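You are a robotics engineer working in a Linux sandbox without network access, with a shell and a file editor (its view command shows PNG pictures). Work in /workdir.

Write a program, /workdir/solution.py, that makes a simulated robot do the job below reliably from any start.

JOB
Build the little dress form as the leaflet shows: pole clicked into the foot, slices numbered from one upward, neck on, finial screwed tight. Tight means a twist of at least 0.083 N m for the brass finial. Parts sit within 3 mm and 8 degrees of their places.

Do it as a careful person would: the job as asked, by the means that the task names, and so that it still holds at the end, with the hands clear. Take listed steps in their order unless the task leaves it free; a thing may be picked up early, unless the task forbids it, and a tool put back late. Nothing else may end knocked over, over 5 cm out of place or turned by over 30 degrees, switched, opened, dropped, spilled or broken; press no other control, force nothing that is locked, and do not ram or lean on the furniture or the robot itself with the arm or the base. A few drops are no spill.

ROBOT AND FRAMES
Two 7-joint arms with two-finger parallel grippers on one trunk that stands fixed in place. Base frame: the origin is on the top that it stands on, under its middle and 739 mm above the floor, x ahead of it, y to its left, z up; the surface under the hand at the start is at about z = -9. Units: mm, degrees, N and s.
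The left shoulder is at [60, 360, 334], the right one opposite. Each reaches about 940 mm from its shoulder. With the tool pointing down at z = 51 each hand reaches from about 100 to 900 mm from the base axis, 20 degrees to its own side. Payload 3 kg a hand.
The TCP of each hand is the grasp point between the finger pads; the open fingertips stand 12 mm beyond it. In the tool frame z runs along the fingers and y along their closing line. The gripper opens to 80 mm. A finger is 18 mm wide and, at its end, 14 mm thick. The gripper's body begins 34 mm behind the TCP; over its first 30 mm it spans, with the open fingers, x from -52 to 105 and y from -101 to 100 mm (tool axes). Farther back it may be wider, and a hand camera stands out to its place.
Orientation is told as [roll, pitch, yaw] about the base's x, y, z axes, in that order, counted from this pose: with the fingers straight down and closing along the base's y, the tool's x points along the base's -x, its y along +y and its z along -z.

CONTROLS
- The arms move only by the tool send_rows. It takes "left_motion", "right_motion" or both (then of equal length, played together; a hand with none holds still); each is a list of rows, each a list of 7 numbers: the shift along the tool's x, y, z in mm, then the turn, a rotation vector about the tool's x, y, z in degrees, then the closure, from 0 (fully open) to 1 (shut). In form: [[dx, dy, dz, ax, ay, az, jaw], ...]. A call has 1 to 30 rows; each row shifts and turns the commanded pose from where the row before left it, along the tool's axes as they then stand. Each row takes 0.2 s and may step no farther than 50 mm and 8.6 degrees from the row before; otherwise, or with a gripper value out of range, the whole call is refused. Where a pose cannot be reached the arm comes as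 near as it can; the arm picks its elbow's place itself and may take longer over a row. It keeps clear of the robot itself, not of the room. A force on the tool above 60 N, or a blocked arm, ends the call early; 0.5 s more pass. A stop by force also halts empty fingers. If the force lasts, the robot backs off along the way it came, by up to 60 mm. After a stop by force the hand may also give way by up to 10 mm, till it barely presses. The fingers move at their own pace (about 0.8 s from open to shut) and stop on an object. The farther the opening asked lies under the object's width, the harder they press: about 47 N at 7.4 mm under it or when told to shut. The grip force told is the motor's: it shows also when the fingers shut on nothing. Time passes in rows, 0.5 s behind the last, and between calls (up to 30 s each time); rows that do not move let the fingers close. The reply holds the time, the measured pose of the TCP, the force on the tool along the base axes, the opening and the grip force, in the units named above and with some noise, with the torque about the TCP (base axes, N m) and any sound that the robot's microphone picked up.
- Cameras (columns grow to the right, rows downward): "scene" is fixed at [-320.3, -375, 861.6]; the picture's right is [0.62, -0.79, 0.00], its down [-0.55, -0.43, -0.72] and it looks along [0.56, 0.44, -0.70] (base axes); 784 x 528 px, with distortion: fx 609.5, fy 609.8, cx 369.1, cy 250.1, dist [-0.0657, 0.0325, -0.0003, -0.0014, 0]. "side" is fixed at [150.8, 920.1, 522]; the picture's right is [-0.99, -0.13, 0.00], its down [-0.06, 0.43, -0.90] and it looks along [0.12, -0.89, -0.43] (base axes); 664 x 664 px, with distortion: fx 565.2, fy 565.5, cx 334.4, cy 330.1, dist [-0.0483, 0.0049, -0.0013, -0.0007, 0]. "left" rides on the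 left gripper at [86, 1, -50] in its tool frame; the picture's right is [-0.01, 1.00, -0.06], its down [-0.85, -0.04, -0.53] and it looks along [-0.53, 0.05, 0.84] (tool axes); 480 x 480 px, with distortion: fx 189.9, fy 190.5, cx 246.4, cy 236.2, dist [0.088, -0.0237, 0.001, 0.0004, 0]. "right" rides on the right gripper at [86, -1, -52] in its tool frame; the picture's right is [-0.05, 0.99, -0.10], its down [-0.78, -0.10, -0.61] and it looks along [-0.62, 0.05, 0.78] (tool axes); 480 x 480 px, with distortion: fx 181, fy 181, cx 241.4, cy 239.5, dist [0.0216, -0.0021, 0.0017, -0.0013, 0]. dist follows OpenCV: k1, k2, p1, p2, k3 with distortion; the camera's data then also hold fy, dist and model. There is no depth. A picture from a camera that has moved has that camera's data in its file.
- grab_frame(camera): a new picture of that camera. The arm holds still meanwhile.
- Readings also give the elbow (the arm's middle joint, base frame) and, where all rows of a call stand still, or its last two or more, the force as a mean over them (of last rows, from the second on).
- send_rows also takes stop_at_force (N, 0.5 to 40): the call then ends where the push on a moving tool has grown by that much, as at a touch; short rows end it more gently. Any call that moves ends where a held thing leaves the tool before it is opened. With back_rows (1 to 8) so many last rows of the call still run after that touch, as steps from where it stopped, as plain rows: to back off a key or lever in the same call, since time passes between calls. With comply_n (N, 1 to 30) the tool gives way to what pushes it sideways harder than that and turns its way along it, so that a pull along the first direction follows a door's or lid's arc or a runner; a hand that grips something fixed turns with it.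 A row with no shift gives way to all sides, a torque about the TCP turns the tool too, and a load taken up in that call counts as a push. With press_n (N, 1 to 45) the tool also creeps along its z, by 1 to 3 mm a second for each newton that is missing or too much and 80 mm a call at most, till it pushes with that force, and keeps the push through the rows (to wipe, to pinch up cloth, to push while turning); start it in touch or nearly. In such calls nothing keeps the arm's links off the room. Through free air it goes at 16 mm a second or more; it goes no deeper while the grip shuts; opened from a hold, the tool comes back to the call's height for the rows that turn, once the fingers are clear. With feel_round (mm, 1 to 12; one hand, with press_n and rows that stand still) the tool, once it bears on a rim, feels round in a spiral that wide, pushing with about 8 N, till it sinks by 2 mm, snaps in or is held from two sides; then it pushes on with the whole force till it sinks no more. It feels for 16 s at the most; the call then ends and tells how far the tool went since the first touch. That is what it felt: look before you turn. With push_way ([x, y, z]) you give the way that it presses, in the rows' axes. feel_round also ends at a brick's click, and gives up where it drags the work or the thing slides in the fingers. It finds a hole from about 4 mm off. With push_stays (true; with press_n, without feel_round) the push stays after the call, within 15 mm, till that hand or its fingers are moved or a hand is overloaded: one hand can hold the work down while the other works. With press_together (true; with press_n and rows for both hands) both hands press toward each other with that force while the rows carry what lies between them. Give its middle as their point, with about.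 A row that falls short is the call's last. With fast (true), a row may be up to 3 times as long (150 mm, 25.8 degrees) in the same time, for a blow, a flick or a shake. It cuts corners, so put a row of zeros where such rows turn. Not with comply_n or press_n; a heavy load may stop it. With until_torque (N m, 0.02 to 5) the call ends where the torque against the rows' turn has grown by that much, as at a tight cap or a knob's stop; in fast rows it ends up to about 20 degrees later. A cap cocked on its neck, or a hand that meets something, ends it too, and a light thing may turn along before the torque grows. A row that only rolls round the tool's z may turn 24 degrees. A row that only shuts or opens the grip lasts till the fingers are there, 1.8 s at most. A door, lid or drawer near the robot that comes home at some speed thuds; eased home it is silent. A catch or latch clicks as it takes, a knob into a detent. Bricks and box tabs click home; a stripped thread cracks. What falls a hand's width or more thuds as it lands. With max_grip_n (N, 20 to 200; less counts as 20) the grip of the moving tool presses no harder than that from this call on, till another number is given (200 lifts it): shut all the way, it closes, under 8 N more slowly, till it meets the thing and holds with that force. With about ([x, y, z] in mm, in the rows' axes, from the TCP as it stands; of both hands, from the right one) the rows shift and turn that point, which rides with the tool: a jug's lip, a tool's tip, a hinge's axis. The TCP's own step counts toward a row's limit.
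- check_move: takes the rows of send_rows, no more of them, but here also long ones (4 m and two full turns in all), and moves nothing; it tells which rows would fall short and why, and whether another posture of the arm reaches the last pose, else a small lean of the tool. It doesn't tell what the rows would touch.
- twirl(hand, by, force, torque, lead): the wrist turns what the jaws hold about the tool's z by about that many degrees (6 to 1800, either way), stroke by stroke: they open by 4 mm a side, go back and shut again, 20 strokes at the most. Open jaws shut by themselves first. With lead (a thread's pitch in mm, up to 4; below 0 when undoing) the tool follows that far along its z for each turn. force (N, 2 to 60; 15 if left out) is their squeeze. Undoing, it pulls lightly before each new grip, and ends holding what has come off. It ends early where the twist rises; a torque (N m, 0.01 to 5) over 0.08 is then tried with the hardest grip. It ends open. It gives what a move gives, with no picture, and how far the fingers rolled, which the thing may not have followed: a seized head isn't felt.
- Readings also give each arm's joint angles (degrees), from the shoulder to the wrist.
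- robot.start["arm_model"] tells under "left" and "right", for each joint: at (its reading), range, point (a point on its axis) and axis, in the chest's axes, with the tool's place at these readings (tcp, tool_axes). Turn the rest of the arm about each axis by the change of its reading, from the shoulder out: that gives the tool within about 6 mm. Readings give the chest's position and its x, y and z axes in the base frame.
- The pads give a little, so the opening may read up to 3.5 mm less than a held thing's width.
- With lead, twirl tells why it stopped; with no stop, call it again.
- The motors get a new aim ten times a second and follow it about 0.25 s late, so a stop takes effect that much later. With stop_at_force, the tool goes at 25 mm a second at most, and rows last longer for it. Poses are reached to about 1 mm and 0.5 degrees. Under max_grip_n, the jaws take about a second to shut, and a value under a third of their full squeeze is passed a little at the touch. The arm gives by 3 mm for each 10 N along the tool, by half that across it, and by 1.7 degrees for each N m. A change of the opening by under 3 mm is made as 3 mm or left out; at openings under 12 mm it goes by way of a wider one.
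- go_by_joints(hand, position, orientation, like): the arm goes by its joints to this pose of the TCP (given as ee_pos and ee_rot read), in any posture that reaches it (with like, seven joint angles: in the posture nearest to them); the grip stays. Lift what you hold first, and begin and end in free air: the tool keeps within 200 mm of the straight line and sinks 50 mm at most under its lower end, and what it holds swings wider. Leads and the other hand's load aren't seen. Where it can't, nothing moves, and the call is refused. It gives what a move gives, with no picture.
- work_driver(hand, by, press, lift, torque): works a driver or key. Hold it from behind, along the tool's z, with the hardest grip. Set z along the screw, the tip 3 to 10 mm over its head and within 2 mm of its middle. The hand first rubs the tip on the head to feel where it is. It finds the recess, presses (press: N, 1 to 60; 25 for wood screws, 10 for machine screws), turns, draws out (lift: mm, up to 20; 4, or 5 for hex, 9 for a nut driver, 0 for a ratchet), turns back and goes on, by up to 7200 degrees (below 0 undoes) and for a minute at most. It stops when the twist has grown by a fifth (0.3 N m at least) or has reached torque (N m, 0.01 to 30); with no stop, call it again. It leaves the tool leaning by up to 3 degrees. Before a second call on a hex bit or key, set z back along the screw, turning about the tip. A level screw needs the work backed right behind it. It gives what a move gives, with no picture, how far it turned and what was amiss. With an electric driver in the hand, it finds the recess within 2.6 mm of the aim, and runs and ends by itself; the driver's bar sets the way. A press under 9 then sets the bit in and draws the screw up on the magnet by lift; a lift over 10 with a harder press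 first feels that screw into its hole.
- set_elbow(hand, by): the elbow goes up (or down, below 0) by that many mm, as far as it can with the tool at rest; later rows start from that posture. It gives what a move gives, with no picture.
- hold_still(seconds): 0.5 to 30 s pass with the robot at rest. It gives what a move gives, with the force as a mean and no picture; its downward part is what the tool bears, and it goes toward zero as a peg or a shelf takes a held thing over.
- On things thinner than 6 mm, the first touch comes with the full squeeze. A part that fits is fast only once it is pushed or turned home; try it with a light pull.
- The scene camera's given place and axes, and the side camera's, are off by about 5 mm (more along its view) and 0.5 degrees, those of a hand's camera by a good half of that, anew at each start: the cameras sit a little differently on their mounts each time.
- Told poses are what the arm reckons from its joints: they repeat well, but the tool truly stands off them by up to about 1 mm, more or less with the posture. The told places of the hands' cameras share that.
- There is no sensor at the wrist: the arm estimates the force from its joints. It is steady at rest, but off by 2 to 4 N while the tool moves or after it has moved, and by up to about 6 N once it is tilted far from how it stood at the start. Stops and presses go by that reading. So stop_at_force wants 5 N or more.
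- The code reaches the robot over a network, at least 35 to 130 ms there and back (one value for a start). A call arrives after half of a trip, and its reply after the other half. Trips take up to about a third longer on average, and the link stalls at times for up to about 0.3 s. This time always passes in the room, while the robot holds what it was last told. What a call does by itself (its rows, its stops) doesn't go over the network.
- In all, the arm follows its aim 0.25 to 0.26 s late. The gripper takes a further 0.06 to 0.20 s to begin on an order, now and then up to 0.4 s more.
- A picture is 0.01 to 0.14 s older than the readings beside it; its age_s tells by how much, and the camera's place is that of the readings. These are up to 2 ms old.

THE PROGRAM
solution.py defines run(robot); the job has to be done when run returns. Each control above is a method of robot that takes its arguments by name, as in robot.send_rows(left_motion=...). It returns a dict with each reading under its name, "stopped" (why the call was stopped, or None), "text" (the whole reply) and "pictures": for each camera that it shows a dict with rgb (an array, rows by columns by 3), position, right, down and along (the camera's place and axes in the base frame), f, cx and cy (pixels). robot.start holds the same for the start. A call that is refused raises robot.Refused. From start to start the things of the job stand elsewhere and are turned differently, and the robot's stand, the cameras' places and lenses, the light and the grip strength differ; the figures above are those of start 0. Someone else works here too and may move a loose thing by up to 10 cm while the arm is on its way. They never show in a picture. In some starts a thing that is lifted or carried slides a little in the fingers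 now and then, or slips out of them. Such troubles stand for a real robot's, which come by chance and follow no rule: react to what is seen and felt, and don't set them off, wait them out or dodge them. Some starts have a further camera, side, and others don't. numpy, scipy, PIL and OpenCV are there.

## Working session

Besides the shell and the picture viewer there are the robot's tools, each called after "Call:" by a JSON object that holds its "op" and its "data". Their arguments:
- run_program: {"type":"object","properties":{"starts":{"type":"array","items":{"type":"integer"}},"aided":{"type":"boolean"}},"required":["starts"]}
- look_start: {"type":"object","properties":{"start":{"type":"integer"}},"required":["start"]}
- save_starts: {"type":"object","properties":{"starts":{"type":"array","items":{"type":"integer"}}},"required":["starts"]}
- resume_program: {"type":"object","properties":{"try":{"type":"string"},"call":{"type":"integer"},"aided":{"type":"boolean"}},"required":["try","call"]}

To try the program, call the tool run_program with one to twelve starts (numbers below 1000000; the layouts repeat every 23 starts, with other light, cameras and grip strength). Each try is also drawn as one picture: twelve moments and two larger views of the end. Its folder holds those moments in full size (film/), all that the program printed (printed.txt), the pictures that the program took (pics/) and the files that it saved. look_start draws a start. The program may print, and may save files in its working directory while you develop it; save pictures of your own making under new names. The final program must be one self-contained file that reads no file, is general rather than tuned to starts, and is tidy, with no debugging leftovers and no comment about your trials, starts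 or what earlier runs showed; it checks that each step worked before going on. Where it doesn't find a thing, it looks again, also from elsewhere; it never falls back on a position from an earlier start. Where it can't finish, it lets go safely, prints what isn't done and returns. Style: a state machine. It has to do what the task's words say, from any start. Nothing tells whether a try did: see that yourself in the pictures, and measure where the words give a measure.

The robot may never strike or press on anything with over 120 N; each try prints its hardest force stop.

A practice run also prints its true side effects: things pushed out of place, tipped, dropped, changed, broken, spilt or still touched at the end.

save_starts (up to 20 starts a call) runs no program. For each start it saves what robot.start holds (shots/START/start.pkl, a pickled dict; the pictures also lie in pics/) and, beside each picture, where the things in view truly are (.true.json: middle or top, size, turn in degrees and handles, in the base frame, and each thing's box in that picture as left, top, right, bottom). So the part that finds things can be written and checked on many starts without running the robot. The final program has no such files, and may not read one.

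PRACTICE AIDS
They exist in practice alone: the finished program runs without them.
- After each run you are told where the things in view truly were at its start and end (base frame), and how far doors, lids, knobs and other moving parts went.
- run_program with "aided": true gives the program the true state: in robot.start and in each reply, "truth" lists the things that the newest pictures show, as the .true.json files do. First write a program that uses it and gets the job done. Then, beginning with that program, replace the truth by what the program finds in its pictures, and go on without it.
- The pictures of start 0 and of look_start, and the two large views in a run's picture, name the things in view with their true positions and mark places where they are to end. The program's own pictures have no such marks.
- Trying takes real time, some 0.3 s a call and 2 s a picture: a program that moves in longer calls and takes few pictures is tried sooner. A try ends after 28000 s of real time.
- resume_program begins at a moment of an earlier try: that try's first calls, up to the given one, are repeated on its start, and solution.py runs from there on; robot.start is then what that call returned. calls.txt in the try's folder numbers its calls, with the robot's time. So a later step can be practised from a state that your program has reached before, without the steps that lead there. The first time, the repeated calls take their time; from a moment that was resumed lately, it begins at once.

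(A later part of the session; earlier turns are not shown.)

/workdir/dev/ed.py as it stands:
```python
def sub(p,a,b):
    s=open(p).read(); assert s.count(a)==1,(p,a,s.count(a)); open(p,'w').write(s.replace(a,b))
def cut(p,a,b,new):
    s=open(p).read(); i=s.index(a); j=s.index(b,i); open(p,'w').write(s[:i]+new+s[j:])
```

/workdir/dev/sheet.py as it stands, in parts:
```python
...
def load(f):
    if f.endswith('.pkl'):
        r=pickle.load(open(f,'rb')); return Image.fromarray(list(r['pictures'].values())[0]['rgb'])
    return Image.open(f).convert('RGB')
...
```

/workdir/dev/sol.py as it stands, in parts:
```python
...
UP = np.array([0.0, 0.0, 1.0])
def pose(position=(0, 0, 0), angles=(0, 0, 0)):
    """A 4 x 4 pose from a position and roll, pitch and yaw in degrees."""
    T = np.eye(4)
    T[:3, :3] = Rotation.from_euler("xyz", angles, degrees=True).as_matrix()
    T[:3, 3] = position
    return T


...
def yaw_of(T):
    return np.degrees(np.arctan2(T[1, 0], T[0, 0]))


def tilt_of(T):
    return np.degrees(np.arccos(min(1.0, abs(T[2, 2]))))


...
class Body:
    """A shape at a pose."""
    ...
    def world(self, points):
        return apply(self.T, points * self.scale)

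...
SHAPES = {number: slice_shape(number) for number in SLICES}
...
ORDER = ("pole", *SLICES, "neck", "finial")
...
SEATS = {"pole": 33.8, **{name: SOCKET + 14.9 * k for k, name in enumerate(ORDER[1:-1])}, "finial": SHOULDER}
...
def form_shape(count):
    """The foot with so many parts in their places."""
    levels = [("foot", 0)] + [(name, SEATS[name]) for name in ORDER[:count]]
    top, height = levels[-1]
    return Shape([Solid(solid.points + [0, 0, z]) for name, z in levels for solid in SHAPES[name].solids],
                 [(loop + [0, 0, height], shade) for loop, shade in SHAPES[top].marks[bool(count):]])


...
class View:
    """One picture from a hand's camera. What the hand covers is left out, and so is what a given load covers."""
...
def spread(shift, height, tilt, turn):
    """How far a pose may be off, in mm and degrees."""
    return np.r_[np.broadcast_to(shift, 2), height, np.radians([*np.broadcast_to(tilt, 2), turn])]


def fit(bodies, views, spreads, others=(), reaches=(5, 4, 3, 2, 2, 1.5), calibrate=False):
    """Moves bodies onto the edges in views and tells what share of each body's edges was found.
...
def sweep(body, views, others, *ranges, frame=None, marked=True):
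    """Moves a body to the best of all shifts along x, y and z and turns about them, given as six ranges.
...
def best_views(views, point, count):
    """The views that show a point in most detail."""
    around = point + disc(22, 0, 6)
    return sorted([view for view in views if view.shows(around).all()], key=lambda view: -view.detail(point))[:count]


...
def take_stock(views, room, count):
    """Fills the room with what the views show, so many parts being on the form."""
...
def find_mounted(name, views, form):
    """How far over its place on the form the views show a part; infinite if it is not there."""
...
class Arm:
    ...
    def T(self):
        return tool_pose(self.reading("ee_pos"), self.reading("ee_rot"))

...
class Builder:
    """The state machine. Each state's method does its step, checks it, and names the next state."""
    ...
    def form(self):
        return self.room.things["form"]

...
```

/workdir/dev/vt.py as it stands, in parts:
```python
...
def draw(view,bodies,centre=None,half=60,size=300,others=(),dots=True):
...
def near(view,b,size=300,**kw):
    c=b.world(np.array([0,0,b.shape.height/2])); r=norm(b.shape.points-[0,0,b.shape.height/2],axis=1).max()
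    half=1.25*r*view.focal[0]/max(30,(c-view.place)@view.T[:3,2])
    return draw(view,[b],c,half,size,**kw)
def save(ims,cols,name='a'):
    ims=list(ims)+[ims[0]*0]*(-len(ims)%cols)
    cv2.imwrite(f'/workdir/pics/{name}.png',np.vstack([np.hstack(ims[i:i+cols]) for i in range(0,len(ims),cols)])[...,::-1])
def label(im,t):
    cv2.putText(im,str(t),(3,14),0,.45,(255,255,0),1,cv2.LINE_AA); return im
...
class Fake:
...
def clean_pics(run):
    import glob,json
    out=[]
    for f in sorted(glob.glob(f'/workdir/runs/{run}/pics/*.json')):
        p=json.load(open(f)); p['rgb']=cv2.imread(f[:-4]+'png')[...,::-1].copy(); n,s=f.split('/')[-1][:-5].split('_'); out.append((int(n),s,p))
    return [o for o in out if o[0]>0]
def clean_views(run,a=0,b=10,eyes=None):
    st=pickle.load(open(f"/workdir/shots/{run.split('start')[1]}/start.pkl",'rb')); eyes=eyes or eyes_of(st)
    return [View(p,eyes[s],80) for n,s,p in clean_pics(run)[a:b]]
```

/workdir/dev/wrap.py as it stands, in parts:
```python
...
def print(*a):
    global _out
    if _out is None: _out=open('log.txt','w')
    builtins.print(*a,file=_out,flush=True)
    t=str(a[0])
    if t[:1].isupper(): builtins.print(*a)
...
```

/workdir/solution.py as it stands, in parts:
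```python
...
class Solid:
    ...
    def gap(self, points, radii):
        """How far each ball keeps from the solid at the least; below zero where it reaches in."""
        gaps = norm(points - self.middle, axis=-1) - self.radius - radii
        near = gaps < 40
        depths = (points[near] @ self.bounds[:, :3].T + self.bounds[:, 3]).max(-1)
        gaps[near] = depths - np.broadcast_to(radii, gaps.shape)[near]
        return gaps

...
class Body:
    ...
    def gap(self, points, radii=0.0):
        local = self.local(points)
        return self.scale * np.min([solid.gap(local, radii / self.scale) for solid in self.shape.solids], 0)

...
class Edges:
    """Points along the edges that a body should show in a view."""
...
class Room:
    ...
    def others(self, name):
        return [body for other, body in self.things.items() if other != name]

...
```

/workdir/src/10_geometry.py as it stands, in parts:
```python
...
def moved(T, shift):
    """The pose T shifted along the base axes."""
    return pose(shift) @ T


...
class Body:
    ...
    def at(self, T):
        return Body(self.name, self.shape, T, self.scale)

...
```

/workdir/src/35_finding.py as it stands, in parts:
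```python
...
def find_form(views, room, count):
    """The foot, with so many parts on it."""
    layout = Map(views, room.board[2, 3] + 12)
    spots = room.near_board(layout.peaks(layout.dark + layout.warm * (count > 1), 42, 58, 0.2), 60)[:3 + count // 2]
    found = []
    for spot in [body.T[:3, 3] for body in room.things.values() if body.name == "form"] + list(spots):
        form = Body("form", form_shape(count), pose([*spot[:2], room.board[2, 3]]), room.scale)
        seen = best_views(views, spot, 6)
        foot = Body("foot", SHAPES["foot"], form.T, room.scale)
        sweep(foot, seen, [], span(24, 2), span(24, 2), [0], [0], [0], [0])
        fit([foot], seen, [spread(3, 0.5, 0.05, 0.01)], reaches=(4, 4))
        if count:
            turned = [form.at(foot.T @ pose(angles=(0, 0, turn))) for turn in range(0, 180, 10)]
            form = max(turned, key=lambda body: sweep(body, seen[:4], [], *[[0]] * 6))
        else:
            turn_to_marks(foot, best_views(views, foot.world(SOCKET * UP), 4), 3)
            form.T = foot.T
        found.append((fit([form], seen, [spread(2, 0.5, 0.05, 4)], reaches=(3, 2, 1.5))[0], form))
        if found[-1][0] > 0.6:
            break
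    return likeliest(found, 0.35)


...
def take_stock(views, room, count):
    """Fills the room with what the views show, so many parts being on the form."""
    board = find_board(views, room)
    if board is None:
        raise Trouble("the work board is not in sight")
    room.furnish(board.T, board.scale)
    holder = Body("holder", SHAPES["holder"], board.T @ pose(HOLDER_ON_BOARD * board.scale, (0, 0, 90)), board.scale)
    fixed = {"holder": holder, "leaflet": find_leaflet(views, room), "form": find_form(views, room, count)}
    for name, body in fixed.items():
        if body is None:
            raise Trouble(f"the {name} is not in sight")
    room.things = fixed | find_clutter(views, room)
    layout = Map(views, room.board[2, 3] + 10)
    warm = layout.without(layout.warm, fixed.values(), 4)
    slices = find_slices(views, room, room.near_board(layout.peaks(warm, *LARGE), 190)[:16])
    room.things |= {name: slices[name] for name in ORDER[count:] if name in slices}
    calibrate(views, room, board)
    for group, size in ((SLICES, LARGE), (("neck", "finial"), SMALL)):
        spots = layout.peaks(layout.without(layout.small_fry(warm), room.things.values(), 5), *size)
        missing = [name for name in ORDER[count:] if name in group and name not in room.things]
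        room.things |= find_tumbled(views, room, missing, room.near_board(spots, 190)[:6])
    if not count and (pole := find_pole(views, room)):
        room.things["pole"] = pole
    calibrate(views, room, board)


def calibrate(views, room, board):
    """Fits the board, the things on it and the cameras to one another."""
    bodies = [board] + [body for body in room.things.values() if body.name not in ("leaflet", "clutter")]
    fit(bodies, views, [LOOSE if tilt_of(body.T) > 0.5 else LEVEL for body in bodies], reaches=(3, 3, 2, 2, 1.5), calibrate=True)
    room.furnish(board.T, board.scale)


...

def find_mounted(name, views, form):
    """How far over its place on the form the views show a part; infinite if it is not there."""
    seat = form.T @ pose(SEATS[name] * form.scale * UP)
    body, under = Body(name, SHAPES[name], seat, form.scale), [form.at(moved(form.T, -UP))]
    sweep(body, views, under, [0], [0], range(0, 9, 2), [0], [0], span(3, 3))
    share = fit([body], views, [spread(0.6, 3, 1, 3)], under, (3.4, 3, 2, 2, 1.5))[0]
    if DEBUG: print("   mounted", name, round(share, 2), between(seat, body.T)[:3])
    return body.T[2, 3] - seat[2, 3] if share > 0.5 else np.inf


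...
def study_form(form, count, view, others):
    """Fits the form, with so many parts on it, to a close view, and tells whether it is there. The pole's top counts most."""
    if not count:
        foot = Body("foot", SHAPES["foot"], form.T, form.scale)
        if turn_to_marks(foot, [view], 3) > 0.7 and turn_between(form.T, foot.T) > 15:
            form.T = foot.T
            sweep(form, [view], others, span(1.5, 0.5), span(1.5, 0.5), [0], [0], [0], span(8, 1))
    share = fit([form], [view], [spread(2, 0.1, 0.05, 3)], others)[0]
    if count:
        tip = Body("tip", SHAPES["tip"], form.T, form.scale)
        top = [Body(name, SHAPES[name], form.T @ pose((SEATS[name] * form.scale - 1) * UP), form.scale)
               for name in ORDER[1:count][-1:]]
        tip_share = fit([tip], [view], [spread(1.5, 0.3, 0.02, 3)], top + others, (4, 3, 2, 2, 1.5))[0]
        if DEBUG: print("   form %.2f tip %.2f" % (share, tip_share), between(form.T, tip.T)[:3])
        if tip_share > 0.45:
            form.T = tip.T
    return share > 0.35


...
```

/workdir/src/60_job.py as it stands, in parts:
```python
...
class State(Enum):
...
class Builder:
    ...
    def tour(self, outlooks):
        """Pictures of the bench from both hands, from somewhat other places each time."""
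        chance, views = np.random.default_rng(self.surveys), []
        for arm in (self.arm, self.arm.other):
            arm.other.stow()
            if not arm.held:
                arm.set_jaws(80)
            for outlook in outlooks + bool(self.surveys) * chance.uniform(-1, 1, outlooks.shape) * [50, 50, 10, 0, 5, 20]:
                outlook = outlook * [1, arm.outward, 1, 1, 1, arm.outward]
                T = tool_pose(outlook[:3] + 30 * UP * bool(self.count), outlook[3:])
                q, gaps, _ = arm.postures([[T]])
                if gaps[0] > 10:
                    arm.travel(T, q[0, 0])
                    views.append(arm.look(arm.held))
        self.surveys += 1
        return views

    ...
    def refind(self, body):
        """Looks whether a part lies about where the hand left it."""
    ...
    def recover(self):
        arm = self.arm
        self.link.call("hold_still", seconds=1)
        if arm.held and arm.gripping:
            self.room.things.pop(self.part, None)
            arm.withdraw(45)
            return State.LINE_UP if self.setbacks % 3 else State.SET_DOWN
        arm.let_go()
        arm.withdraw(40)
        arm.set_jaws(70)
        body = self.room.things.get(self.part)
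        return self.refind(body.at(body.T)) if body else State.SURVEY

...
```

View /workdir/runs/078_start1151/film.png

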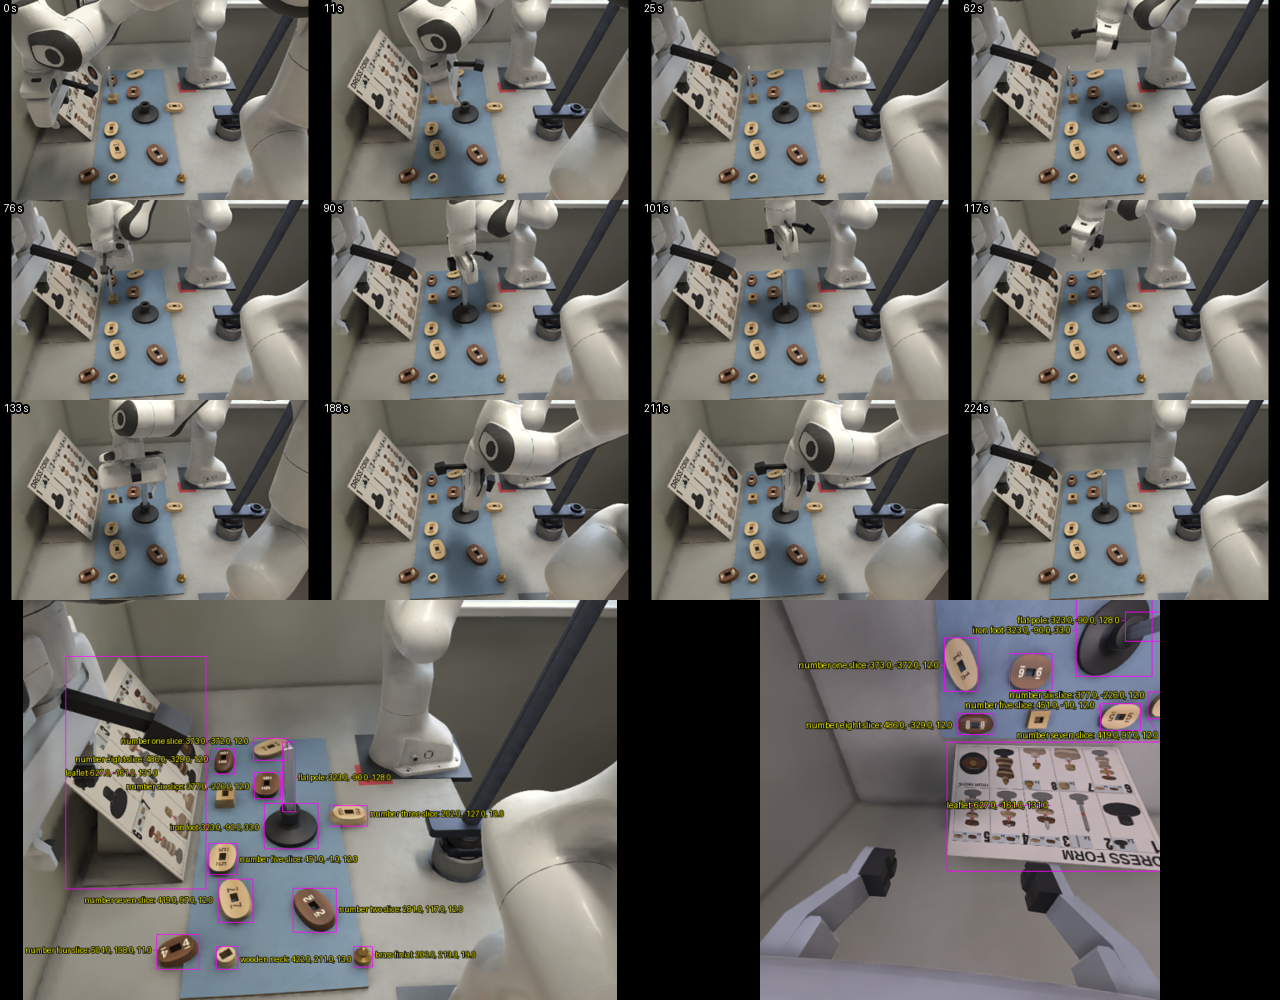

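View /workdir/runs/078_start1146/film.png

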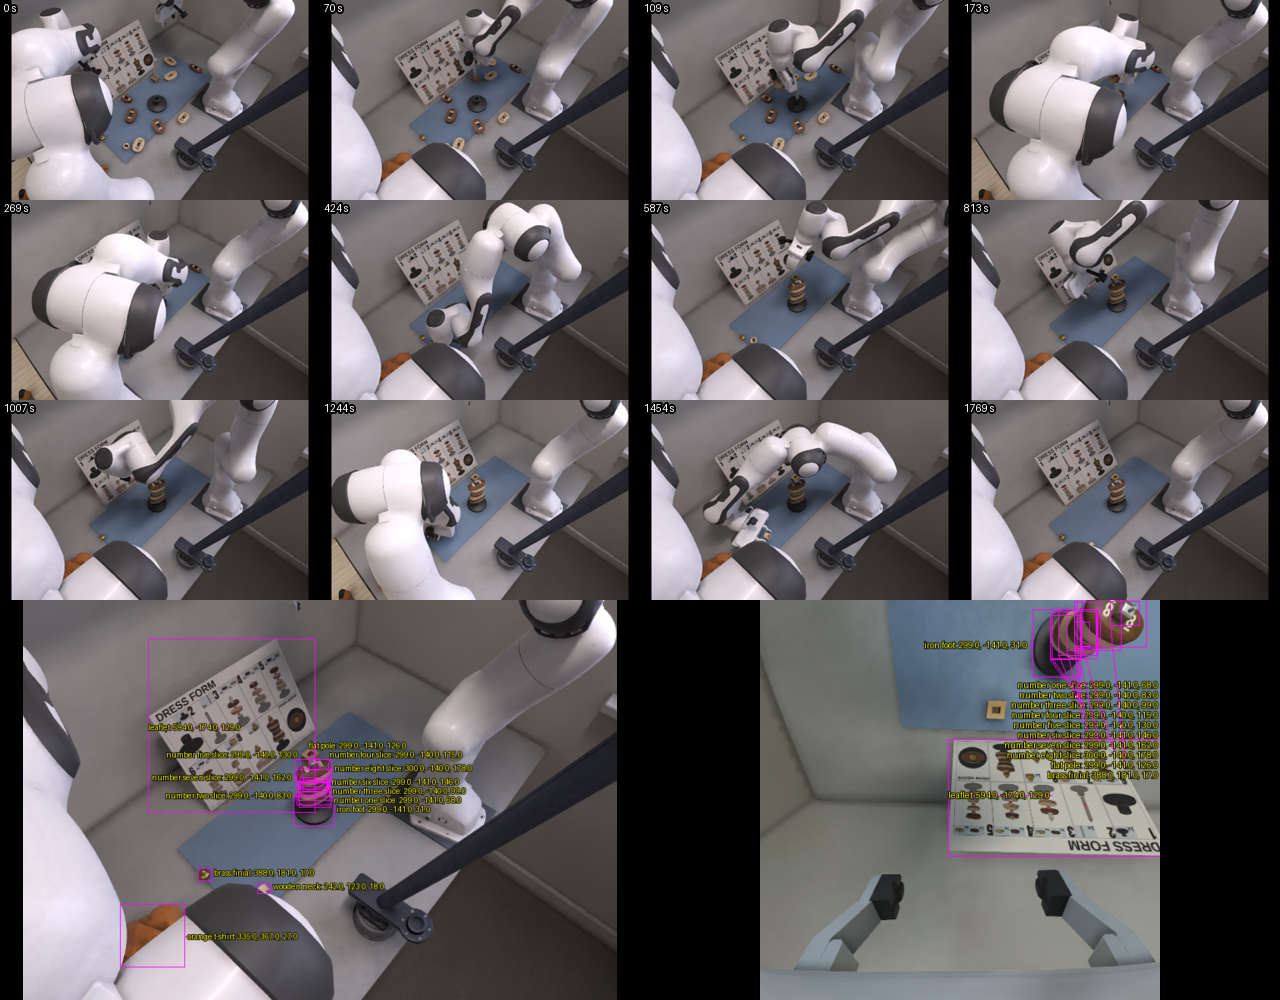

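Call:
{"op": "save_starts", "data": {"starts": [1144,1145,1146,1148,1150,1151,1152,1153,1163]}}

```text
shots/1144: start.pkl, pics/000_scene.true.json, pics/000_right.true.json, pics/000_left.true.json, pics/000_side.true.json
shots/1145: start.pkl, pics/000_scene.true.json, pics/000_right.true.json, pics/000_left.true.json, pics/000_side.true.json
shots/1146: start.pkl, pics/000_scene.true.json, pics/000_right.true.json, pics/000_left.true.json, pics/000_side.true.json
shots/1148: start.pkl, pics/000_scene.true.json, pics/000_right.true.json, pics/000_left.true.json, pics/000_side.true.json
shots/1150: start.pkl, pics/000_scene.true.json, pics/000_right.true.json, pics/000_left.true.json, pics/000_side.true.json
shots/1151: start.pkl, pics/000_scene.true.json, pics/000_right.true.json, pics/000_left.true.json, pics/000_side.true.json
shots/1152: start.pkl, pics/000_scene.true.json, pics/000_right.true.json, pics/000_left.true.json, pics/000_side.true.json
shots/1153: start.pkl, pics/000_scene.true.json, pics/000_right.true.json, pics/000_left.true.json, pics/000_side.true.json
shots/1163: start.pkl, pics/000_scene.true.json, pics/000_right.true.json, pics/000_left.true.json, pics/000_side.true.json
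```

```bash
cd /workdir && ./py <<'E'
st=pickle.load(open('shots/1151/start.pkl','rb'))
b=Builder(Fake(st)); eyes={a.side:a.eye for a in b.arms}
P=clean_pics('078_start1151'); print([(i,n,s[0]) for i,(n,s,p) in enumerate(P)])
V=clean_views('078_start1151',0,10,eyes)
take_stock(V,b.room,0); print(b.form.T[:3,3],yaw_of(b.form.T),b.room.scale)
sol.DEBUG=True
v=View(P[13][2],eyes[P[13][1]],26)
print(find_mounted('pole',[v],b.form))
seat=b.form.T@pose(SEATS['pole']*b.form.scale*UP)
ims=[draw(v,[Body('pole',SHAPES['pole'],seat,b.form.scale)],None,240,600,[b.form])]
sol.DEBUG=False
V=clean_views('078_start1151',14,24,eyes)
take_stock(V,b.room,0); p=b.room.things['pole']; print(p.T[:3,3],yaw_of(p.T),tilt_of(p.T), b.form.T[:3,3])
sol.DEBUG=True
print(find_mounted('pole', best_views(V, b.form.world(SEATS['pole'] * UP), 5), b.form))
ims.append(draw(v,[],None,240,600))
save(ims,2)
E
```

```text
[(0, 8, 'l'), (1, 10, 'l'), (2, 13, 'l'), (3, 16, 'l'), (4, 18, 'l'), (5, 23, 'r'), (6, 26, 'r'), (7, 28, 'r'), (8, 31, 'r'), (9, 33, 'r'), (10, 38, 'r'), (11, 47, 'r'), (12, 50, 'r'), (13, 65, 'r'), (14, 72, 'r'), (15, 74, 'r'), (16, 77, 'r'), (17, 79, 'r'), (18, 82, 'r'), (19, 87, 'l'), (20, 89, 'l'), (21, 91, 'l'), (22, 94, 'l'), (23, 96, 'l'), (24, 100, 'r'), (25, 103, 'r'), (26, 106, 'r'), (27, 110, 'r'), (28, 113, 'r'), (29, 116, 'r'), (30, 120, 'r'), (31, 123, 'r'), (32, 126, 'r'), (33, 129, 'r'), (34, 133, 'r'), (35, 136, 'r'), (36, 139, 'r'), (37, 142, 'r'), (38, 146, 'r'), (39, 149, 'r'), (40, 152, 'r'), (41, 155, 'r')]
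[323.09 -89.37   4.24] 18.5761337188256 1.0586774934153642
   mounted pole 0.78 [-0.2  -0.28  2.62]
2.6193040558823313
[ 527.78 -258.66    6.88] -175.03635904531006 83.87802448402151 [322.99 -89.2    4.04]
   mounted pole 0.43 [ 0.42 -0.18 -2.56]
inf
```

View /workdir/pics/a.png

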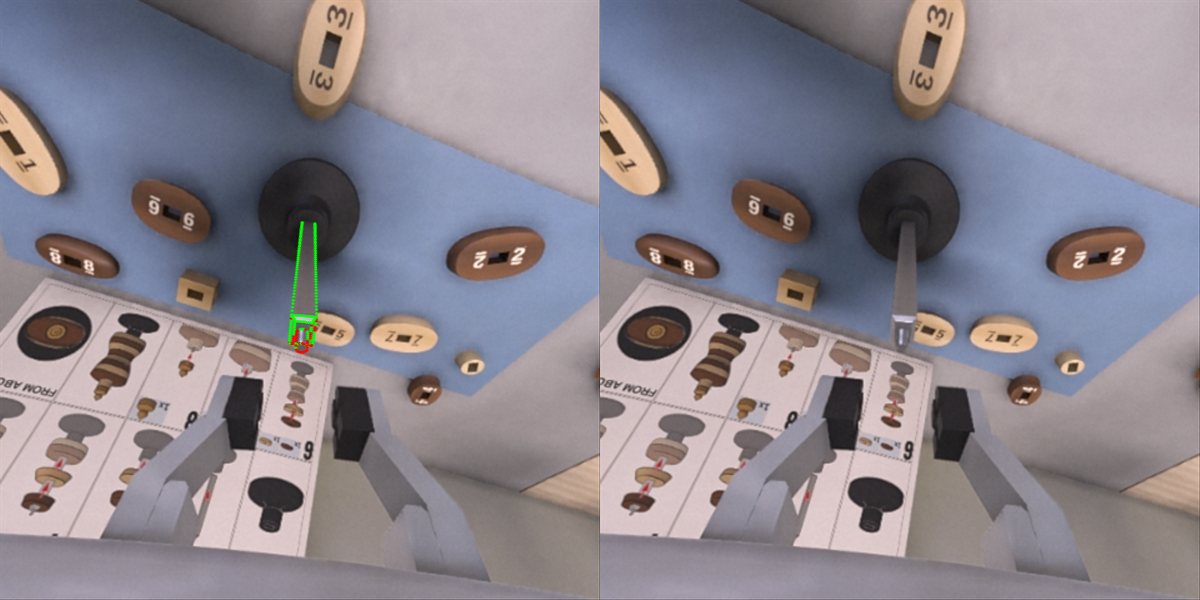

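```bash
cd /workdir && md5sum solution.py && grep -h "mounted pole" runs/0[4-7]*/log.txt | awk '{gsub(/[\[\]]/," "); print $3, $6}' | sort -k2 -n | awk '{printf "%s/%.1f ", $1,$2}'; echo; echo neck; grep -h "mounted neck" runs/0[5-7]*/log.txt | awk '{gsub(/[\[\]]/," "); print $3, $6}' | sort -k1 -n | awk '{printf "%s/%.1f ", $1,$2}'; echo; echo finial;  grep -h "mounted finial" runs/0[5-7]*/log.txt | awk '{gsub(/[\[\]]/," "); print $3, $6}' | sort -k1 -n | awk '{printf "%s/%.1f ", $1,$2}'; echo; ./py <<'E'
st=pickle.load(open('shots/1151/start.pkl','rb'))
b=Builder(Fake(st)); eyes={a.side:a.eye for a in b.arms}
V=clean_views('078_start1151',0,10,eyes)
take_stock(V,b.room,0); print(b.form.T[:3,3],yaw_of(b.form.T))
V=clean_views('078_start1151',14,24,eyes)
pg=sol.pole_guesses
def spy(v,r):
    for s,p in pg(v,r):
        print(round(s,2),p.T[:3,3],p.middle,round(yaw_of(p.T)),round(tilt_of(p.T),1),[len(Edges(x,p,r.others('pole'))) for x in v], r.things['leaflet'].gap(p.outline).min().round()); yield s,p
sol.pole_guesses=spy
take_stock(V,b.room,0); p=b.room.things['pole']; print(b.form.T[:3,3],yaw_of(b.form.T),b.form.scale)
seat=b.form.T@pose(SEATS['pole']*b.form.scale*UP); m=Body('pole',SHAPES['pole'],seat,b.form.scale)
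ims=[near(v,m,260,others=[b.form]) for v in best_views(V, b.form.world(SEATS['pole'] * UP), 5)]
ims+=[near(v,p,260,others=b.room.others('pole')) for v in best_views(V,p.middle,5)]
save(ims,5)
E
```

```text
c580c6f5f718291e6469291e8caaccbd  solution.py
0.7/-0.8 0.53/-0.8 0.65/-0.7 0.68/-0.6 0.8/-0.6 0.8/-0.5 0.69/-0.4 0.63/-0.4 0.77/-0.4 0.67/-0.3 0.66/-0.3 0.66/-0.2 0.77/-0.2 0.7/-0.2 0.58/-0.1 0.63/-0.1 0.64/-0.1 0.73/-0.1 0.67/-0.1 0.72/-0.1 0.65/-0.1 0.74/-0.0 0.78/-0.0 0.69/0.0 0.75/0.0 0.82/0.1 0.69/0.1 0.78/0.1 0.77/0.1 0.73/0.1 0.76/0.1 0.73/0.1 0.77/0.1 0.7/0.2 0.81/0.2 0.69/0.2 0.75/0.2 0.64/0.2 0.71/0.3 0.6/0.3 0.73/0.3 0.63/0.3 0.82/0.4 0.72/0.4 0.8/0.4 0.76/0.4 0.7/0.4 0.67/0.5 0.71/0.5 0.72/0.5 0.71/0.5 0.79/0.5 0.73/0.5 0.77/0.5 0.68/0.6 0.71/0.6 0.78/0.6 0.7/0.6 0.81/0.7 0.71/0.7 0.71/0.7 0.85/0.7 0.73/0.8 0.79/0.8 0.68/0.8 0.79/0.8 0.79/0.8 0.85/0.8 0.82/0.8 0.57/0.8 0.76/0.8 0.79/0.8 0.77/0.9 0.84/0.9 0.83/0.9 0.8/0.9 0.7/0.9 0.68/1.0 0.74/1.0 0.82/1.0 0.82/1.2 0.61/1.2 0.7/1.2 0.72/1.2 0.73/1.2 0.77/1.2 0.86/1.2 0.66/1.3 0.78/1.4 0.8/1.5 0.73/1.5 0.64/1.5 0.7/1.6 0.82/1.7 0.83/1.8 0.78/1.9 0.86/2.0 0.85/2.0 0.79/2.2 0.82/2.5 0.74/3.0 
neck
0.28/4.2 0.43/2.0 0.46/1.8 0.47/-0.2 0.47/1.5 0.49/1.2 0.5/-1.0 0.5/1.8 0.5/1.9 0.51/1.9 0.52/-0.3 0.53/1.9 0.54/0.6 0.54/0.7 0.54/1.2 0.54/1.8 0.55/-0.6 0.55/2.2 0.56/-0.2 0.58/1.8 0.62/-0.2 0.62/1.3 0.62/1.9 0.62/2.3 0.62/3.2 0.63/0.1 0.64/-0.1 0.66/-1.1 0.66/0.4 0.67/-0.3 0.67/-0.3 0.67/-0.4 0.67/-0.4 0.67/-1.1 0.68/-0.2 0.68/-0.4 0.68/0.2 0.69/-0.5 0.69/1.4 0.71/-0.6 0.71/-1.2 0.72/-0.1 0.72/-0.7 0.72/-0.8 0.72/1.9 0.72/2.0 0.73/-0.1 0.73/-0.4 0.73/-0.6 0.73/-0.8 0.73/-1.3 0.73/0.3 0.74/-0.6 0.74/0.1 0.74/0.2 0.76/-0.1 0.76/-0.4 0.77/0.7 0.78/-0.3 0.78/-0.3 0.78/0.1 0.79/0.0 0.79/0.0 0.79/0.6 0.8/-0.4 0.8/-0.6 0.8/-0.8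 0.8/-0.9 0.8/0.2 0.81/-0.3 0.82/-0.2 0.82/-0.6 0.82/-0.6 0.82/-0.7 0.83/-0.1 0.83/-0.2 0.83/-0.6 0.84/-0.1 0.84/-0.2 0.85/-0.0 0.85/1.4 0.86/-1.3 0.87/-0.6 0.87/-1.1 0.9/-0.3 0.9/-0.4 0.91/-0.1 0.91/-0.4 0.91/-0.6 0.91/-0.8 0.91/-1.1 0.93/-0.9 0.94/0.1 
finial
0.51/-1.3 0.51/0.5 0.56/-0.8 0.56/0.2 0.57/-0.0 0.58/-0.8 0.58/-1.9 0.59/0.4 0.59/0.6 0.6/0.3 0.6/0.6 0.61/-0.5 0.61/0.1 0.61/0.3 0.62/-0.1 0.62/-0.2 0.62/-0.7 0.62/0.1 0.62/0.8 0.63/-0.2 0.63/-0.3 0.63/-0.8 0.63/0.5 0.63/0.6 0.64/-0.3 0.64/-0.4 0.64/-0.4 0.64/-0.8 0.64/0.0 0.64/0.4 0.64/1.0 0.65/-0.1 0.65/-0.4 0.65/-0.5 0.65/-1.1 0.65/0.5 0.66/-0.3 0.66/-0.3 0.66/-0.8 0.66/0.2 0.66/0.2 0.66/0.8 0.67/-0.1 0.67/-0.1 0.67/-0.2 0.67/-0.3 0.67/-0.9 0.67/0.1 0.67/0.8 0.68/-0.2 0.69/-0.7 0.69/0.2 0.69/0.4 0.7/-0.1 0.7/0.9 0.7/0.9 0.7/1.0 0.71/-0.1 0.71/-0.1 0.71/-0.1 0.71/-0.3 0.71/-0.5 0.71/0.5 0.71/0.9 0.72/-0.3 0.72/0.1 0.72/0.2 0.72/0.3 0.74/-0.3 0.74/-0.7 0.74/-2.0 0.74/0.7 0.75/-0.0 0.75/0.3 0.75/0.4 0.77/-0.2 0.77/-0.4 0.77/-0.8 0.77/-0.9 0.77/0.5 0.77/0.6 0.82/0.4 0.84/0.0 0.87/-0.2 
[323.09 -89.37   4.24] 18.5761337188256
0.16 [ 464.13 -180.98    7.4 ] [ 464.12 -180.52   95.98] 95 0.3 [212, 8, 207, 356, 177, 0, 142, 121, 0, 119] 62.0
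0.18 [ 464.26 -180.67    7.71] [ 463.19 -180.     96.28] 94 0.8 [215, 9, 199, 366, 173, 0, 141, 120, 0, 118] 62.0
0.58 [ 523.8  -186.32    6.24] [520.68 -97.9    1.84] -176 87.2 [142, 223, 162, 147, 229, 0, 118, 81, 50, 240] 0.0
0.64 [ 527.39 -257.83    6.45] [ 523.99 -169.39    2.88] -177 87.7 [372, 149, 227, 206, 237, 0, 190, 67, 57, 199] -0.0
0.6 [ 525.33 -200.21    3.59] [ 521.33 -111.75    1.53] -177 88.7 [257, 208, 172, 164, 220, 0, 110, 76, 50, 238] -0.0
0.59 [ 522.1  -137.48    2.38] [517.33 -49.03   2.62] -177 89.8 [7, 238, 138, 148, 221, 0, 122, 88, 51, 236] 1.0
0.5 [ 533.14 -377.14   -2.75] [ 528.02 -288.71   -2.22] -177 89.7 [267, 79, 322, 229, 328, 0, 109, 58, 0, 114] 1.0
[322.99 -89.2    4.04] -60.03321821120302 1.0595098010622535
```

View /workdir/pics/a.png

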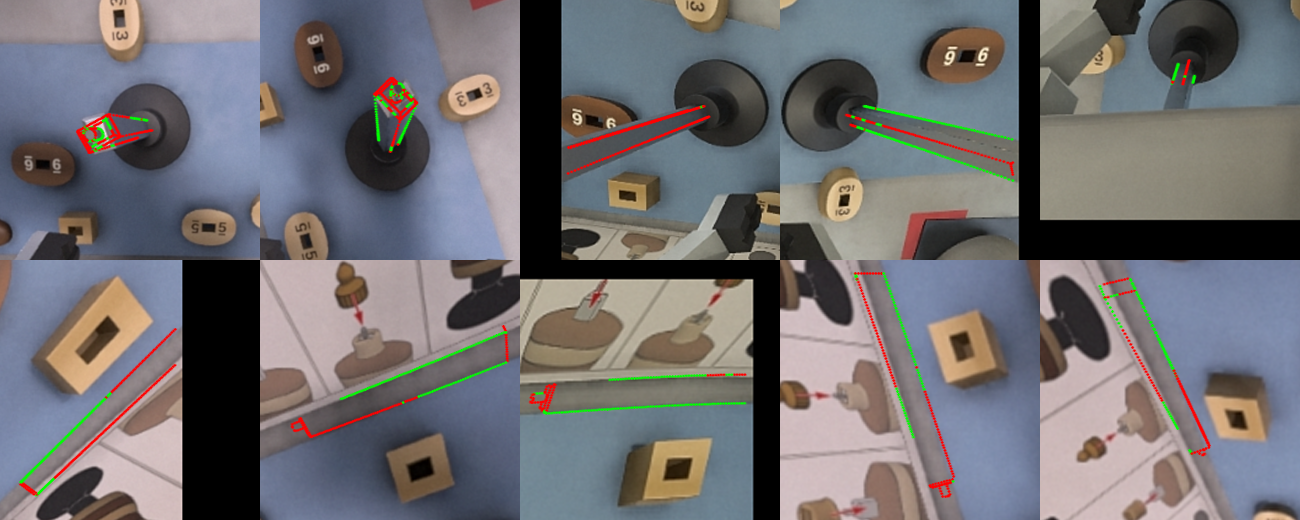

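```bash
cd /workdir && python3 - <<'E'
exec(open('dev/ed.py').read())
F='src/35_finding.py'
sub(F,'''        form = Body("form", form_shape(count), pose([*spot[:2], room.board[2, 3]]), room.scale)
        seen = best_views(views, spot, 6)
        foot = Body("foot", SHAPES["foot"], form.T, room.scale)
''','''        foot, seen = Body("foot", SHAPES["foot"], pose([*spot[:2], room.board[2, 3]]), room.scale), best_views(views, spot, 6)
''')
sub(F,'''        if count:
            turned = [form.at(foot.T @ pose(angles=(0, 0, turn))) for turn in range(0, 180, 10)]
            form = max(turned, key=lambda body: sweep(body, seen[:4], [], *[[0]] * 6))
        else:
            turn_to_marks''','''        form = max((Body("form", form_shape(max(count, 1)), foot.T @ pose(angles=(0, 0, turn)), room.scale)
                    for turn in range(0, 180, 10)), key=lambda body: sweep(body, seen[:4], [], *[[0]] * 6))
        form.shape = form_shape(count)
        if not count and np.isinf(find_mounted("pole", seen, form)):
            turn_to_marks''')
sub(F,'''    """The foot, with so many parts on it."""''','''    """The foot, with so many parts on it. Its heading is told by them, by a pole in it, or else by its socket."""''')
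sub(F,'''        room.things["pole"] = pole
    calibrate(views, room, board)
''','''        room.things["pole"] = pole
    calibrate(views, room, board)
    if not count:
        room.around.append(seated("pole", fixed["form"]))  # the arms keep clear of its place, whether it is there yet or not
''')
sub(F,'''def find_mounted(name, views, form):
    """How far over its place on the form the views show a part; infinite if it is not there."""
    seat = form.T @ pose(SEATS[name] * form.scale * UP)
    body, under = Body(name, SHAPES[name], seat, form.scale), [form.at(moved(form.T, -UP))]
''','''def seated(name, form, rise=0):
    return Body(name, SHAPES[name], form.T @ pose((SEATS[name] * form.scale + rise) * UP), form.scale)


def find_mounted(name, views, form):
    """How far over its place on the form the views show a part; infinite if it is not there."""
    body, under = seated(name, form), [form.at(moved(form.T, -UP))]
    seat = body.T
''')
sub(F,'''        top = [Body(name, SHAPES[name], form.T @ pose((SEATS[name] * form.scale - 1) * UP), form.scale)
               for name in ORDER[1:count][-1:]]
''','''        top = [seated(name, form, -1) for name in ORDER[1:count][-1:]]
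''')
J='src/60_job.py'
sub(J,'30 * UP * bool(self.count)','30 * UP * bool(self.surveys)')
sub(J,'''        return self.refind(body.at(body.T)) if body else State.SURVEY''','''        return self.refind(body.at(body.T)) if body and self.setbacks % 4 else State.SURVEY''')
E
grep -n "class Body" -A62 src/10_geometry.py; ./py <<'E'
st=pickle.load(open('shots/1151/start.pkl','rb'))
b=Builder(Fake(st)); eyes={a.side:a.eye for a in b.arms}
V=clean_views('078_start1151',0,10,eyes)
fm=sol.find_mounted
def spy(*a):
    sol.DEBUG=True; r=fm(*a); sol.DEBUG=False; return r
sol.find_mounted=spy
take_stock(V,b.room,0); print(b.form.T[:3,3],yaw_of(b.form.T))
V=clean_views('078_start1151',14,24,eyes)
take_stock(V,b.room,0); print(b.form.T[:3,3],yaw_of(b.form.T))
print(spy('pole', best_views(V, b.form.world(SEATS['pole'] * UP), 5), b.form))
P=clean_pics('078_start1146'); print(' '.join(f'{i}:{n}{s[0]}' for i,(n,s,p) in enumerate(P) if i>40))
E
```

```text
156:class Body:
157-    """A shape at a pose."""
158-
159-    def __init__(self, name, shape, T, scale=1.0):
160-        self.name, self.shape, self.T, self.scale = name, shape, T, scale
161-
162-    def at(self, T):
163-        return Body(self.name, self.shape, T, self.scale)
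164-
165-    def local(self, points):
166-        return (points - self.T[:3, 3]) @ self.T[:3, :3] / self.scale
167-
168-    def world(self, points):
169-        return apply(self.T, points * self.scale)
170-
171-    @property
172-    def height(self):
173-        return self.shape.height * self.scale
174-
175-    @property
176-    def middle(self):
177-        return self.world(self.shape.height / 2 * UP)
178-
179-    @property
180-    def upright(self):
181-        return bool(self.T[2, 2] > 0.7)
182-
183-    @property
184-    def breadth(self):
185-        return np.ptp(self.shape.outline[:, 1]) * self.scale
186-
187-    @property
188-    def outline(self):
189-        return self.world(self.shape.outline)
190-
191-    def gap(self, points, radii=0.0):
192-        local = self.local(points)
193-        return self.scale * np.min([solid.gap(local, radii / self.scale) for solid in self.shape.solids], 0)
194-
195-    def hides(self, points, eye, grow):
196-        points, eye = self.local(points), self.local(eye)
197-        rays = (points - eye) / norm(points - eye, axis=1)[:, None]
198-        hidden = np.zeros(len(points), bool)
199-        for solid in self.shape.solids:
200-            close = norm(np.cross(rays, solid.middle - eye), axis=1) < solid.radius + 2 * abs(grow)
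201-            if close.any():
202-                hidden[close] |= solid.hides(points[close], eye, grow)
203-        return hidden
204-
205-
   mounted pole 0.12 [-0.38  0.14 -0.3 ]
[323.09 -89.37   4.24] 18.5761337188256
   mounted pole 0.71 [-0.05 -0.24  0.09]
[323.   -89.19   4.04] 19.805976996995767
   mounted pole 0.78 [ 0.03 -0.22  0.06]
0.056113071799529735
41:220l 42:225r 43:233r 44:242r 45:245r 46:256r 47:260r 48:268r 49:277r 50:280r 51:289r 52:291r 53:297r 54:300r 55:309r 56:316r 57:318r 58:321r 59:323r 60:325r 61:329l 62:331l 63:333l 64:336l 65:338l 66:341l 67:350l 68:362l 69:366l 70:368l 71:370l 72:372l 73:374l 74:379r 75:381r 76:383r 77:385r 78:387r 79:391r 80:399r 81:409r 82:412r 83:414r 84:416r 85:418r 86:420r 87:424l 88:426l 89:429l 90:431l 91:433l 92:436l 93:445l 94:454l 95:458l 96:460l 97:463l 98:465l 99:467l 100:471r 101:473r 102:475r 103:477r 104:479r 105:483r 106:491r 107:500r 108:503r 109:506r 110:508r 111:510r 112:512r 113:516l 114:518l 115:520l 116:522l 117:524l 118:528l 119:536l 120:553l 121:556l 122:559l 123:561l 124:563l 125:565l 126:569r 127:571r 128:573r 129:575r 130:577r 131:581r 132:589r 133:598r 134:602r 135:604r 136:606r 137:609r 138:611r 139:615l 140:617l 141:619l 142:621l 143:623l 144:626l 145:634l 146:645l 147:649l 148:651l 149:653l 150:655l 151:657l 152:661r 153:663r 154:665r 155:667r 156:670r 157:673r 158:681r 159:690r 160:695r 161:697r 162:699r 163:701r 164:703r 165:707l 166:709l 167:711l 168:713l 169:715l 170:718l 171:727l 172:737l 173:742l 174:744l 175:746l 176:748l 177:750l 178:754r 179:756r 180:758r 181:760r 182:763r 183:766r 184:774r 185:783r 186:787r 187:789r 188:791r 189:794r 190:796r 191:800l 192:802l 193:804l 194:806l 195:808l 196:812r 197:820r 198:830r 199:834r 200:836r 201:838r 202:840r 203:842r 204:846l 205:848l 206:850l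 207:852l 208:854l 209:857l 210:865l 211:879l 212:882l 213:884l 214:886l 215:888l 216:890l 217:894r 218:896r 219:898r 220:900r 221:902r 222:906r 223:915r 224:924r 225:928r 226:930r 227:932r 228:934r 229:936r 230:940l 231:942l 232:944l 233:946l 234:948l 235:951l 236:960l
```

```bash
cd /workdir && ./py <<'E'
P=clean_pics('078_start1146')
ims=[]
for i in (51,52,53,54,55,66,67,68,79,80,81,92,93,94,105,106,107,118):
    ims.append(label(cv2.resize(P[i][2]['rgb'][110:400,95:385],(220,220),interpolation=cv2.INTER_AREA),f'{i} {P[i][1]} {np.round(P[i][2]["position"]).astype(int)}'))
save(ims,6)
E
```

```text
(no output)
```

View /workdir/pics/a.png

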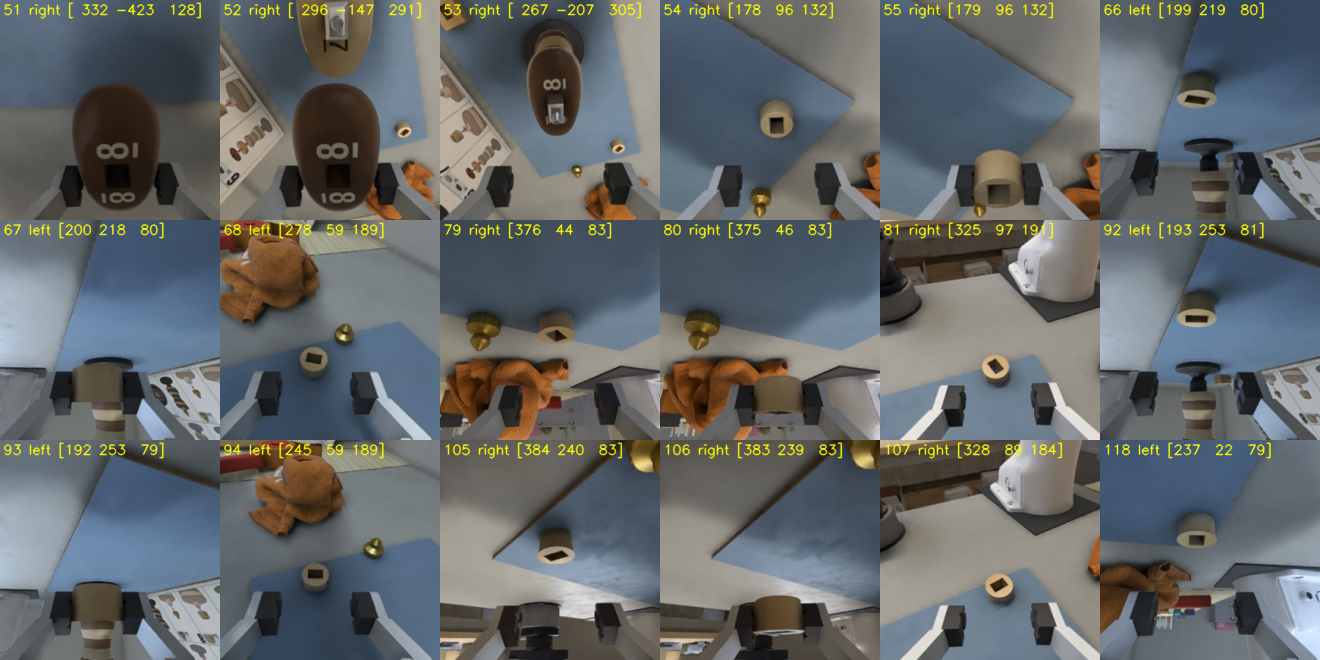

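```bash
cd /workdir && ./py <<'E'
run='078_start1146'
st=pickle.load(open('shots/1146/start.pkl','rb'))
b=Builder(Fake(st)); eyes={a.side:a.eye for a in b.arms}
P=clean_pics(run)
def vs(a,c,o=80): return [View(p,eyes[s],o) for n,s,p in P[a:c]]
take_stock(vs(0,10),b.room,0); print(b.room.scale,b.room.board[2,3])
bg=sol.best_guess
def spy(g,*a):
    sol.DEBUG=g[0].name=='neck'; r=bg(g,*a); sol.DEBUG=False; return r
sol.best_guess=spy
rooms=[]
import copy
for k in (56,69,82,95,108,121,134):
    print('survey',k)
    take_stock(vs(k,k+10),b.room,9); n=b.room.things['neck']; print('  ->',n.middle,round(tilt_of(n.T)),n.T[2,2].round(2))
    rooms.append(copy.deepcopy(b.room))
    v=vs(k+10,k+11,44)[0]
    for flip in (0,180):
        g=n.at(n.T@pose(8.45*n.scale*UP,(flip,0,0))@pose(-8.45*n.scale*UP))
        print('     close',g.upright,fit([g],[v],[spread(2,.3,.5,3)],[],(6,5,4,3,2,2,1.5))[0].round(2))
pickle.dump([(r.board,r.scale,{k:(t.name,t.T) for k,t in r.things.items() if t.name!='clutter'}) for r in rooms],open('/tmp/r1146.pkl','wb'))
E
sed -n 296,330p runs/078_start1146/calls.txt | tr '\n' ';'
```

```text
1.0502733461324505 2.569754185937811
survey 56
   guess neck [388.6  183.41   8.21] [0.37, 0.34]
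   guess neck [221.29 100.33  11.11] [0.61, 0.87]
  -> [221.29 100.3   11.1 ] 0 -1.0
     close False 0.96
     close True 0.48
survey 69
   guess neck [388.43 183.7    8.85] [0.34, 0.33]
   guess neck [326.36 157.28  11.23] [0.53, 0.94]
  -> [326.41 157.16  11.32] 0 -1.0
     close False 0.95
     close True 0.55
survey 82
   guess neck [383.93 180.63   7.46] [0.36, 0.34]
   guess neck [221.07 135.93  11.65] [0.69, 0.86]
  -> [221.11 135.92  11.68] 0 -1.0
     close False 0.88
     close True 0.51
survey 95
   guess neck [388.58 177.47  15.69] [0.34, 0.39]
   guess neck [286.61 164.97  11.36] [0.7, 0.94]
  -> [286.57 164.97  11.27] 0 -1.0
     close False 0.98
     close True 0.47
survey 108
   guess neck [384.39 180.26   5.62] [0.4, 0.31]
   guess neck [229.38 142.43  11.14] [0.68, 0.92]
  -> [229.34 142.41  11.08] 0 -1.0
     close False 0.98
     close True 0.49
survey 121
   guess neck [385.73 182.06   6.87] [0.37, 0.33]
   guess neck [222.05 107.82  11.54] [0.73, 0.95]
  -> [222.   107.87  11.45] 0 -1.0
     close False 0.97
     close True 0.36
survey 134
   guess neck [387.87 177.57  17.85] [0.33, 0.34]
   guess neck [288.82 154.67  11.75] [0.69, 0.92]
  -> [288.8  154.76  11.54] 0 -1.0
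     close False 0.95
     close True 0.49
296 470.9 s grab_frame;297 474.0 s go_by_joints;298 474.1 s grab_frame;299 489.9 s send_rows;300 494.6 s go_by_joints;301 494.7 s grab_frame;302 495.8 s send_rows;303 497.6 s send_rows;304 499.1 s send_rows;305 501.5 s send_rows;306 502.7 s send_rows;307 504.1 s send_rows;308 505.1 s send_rows;309 505.3 s grab_frame;310 512.7 s go_by_joints;311 514.8 s go_by_joints;312 519.4 s go_by_joints;313 521.4 s send_rows;314 523.2 s send_rows;315 524.6 s send_rows;316 526.0 s send_rows;317 527.1 s send_rows;318 528.1 s send_rows;319 528.2 s grab_frame;320 529.8 s send_rows;321 532.0 s go_by_joints;322 535.0 s go_by_joints;323 535.2 s grab_frame;324 537.4 s go_by_joints;325 537.5 s grab_frame;326 541.3 s go_by_joints;327 541.4 s grab_frame;328 544.0 s go_by_joints;329 544.1 s grab_frame;330 548.2 s go_by_joints;
```

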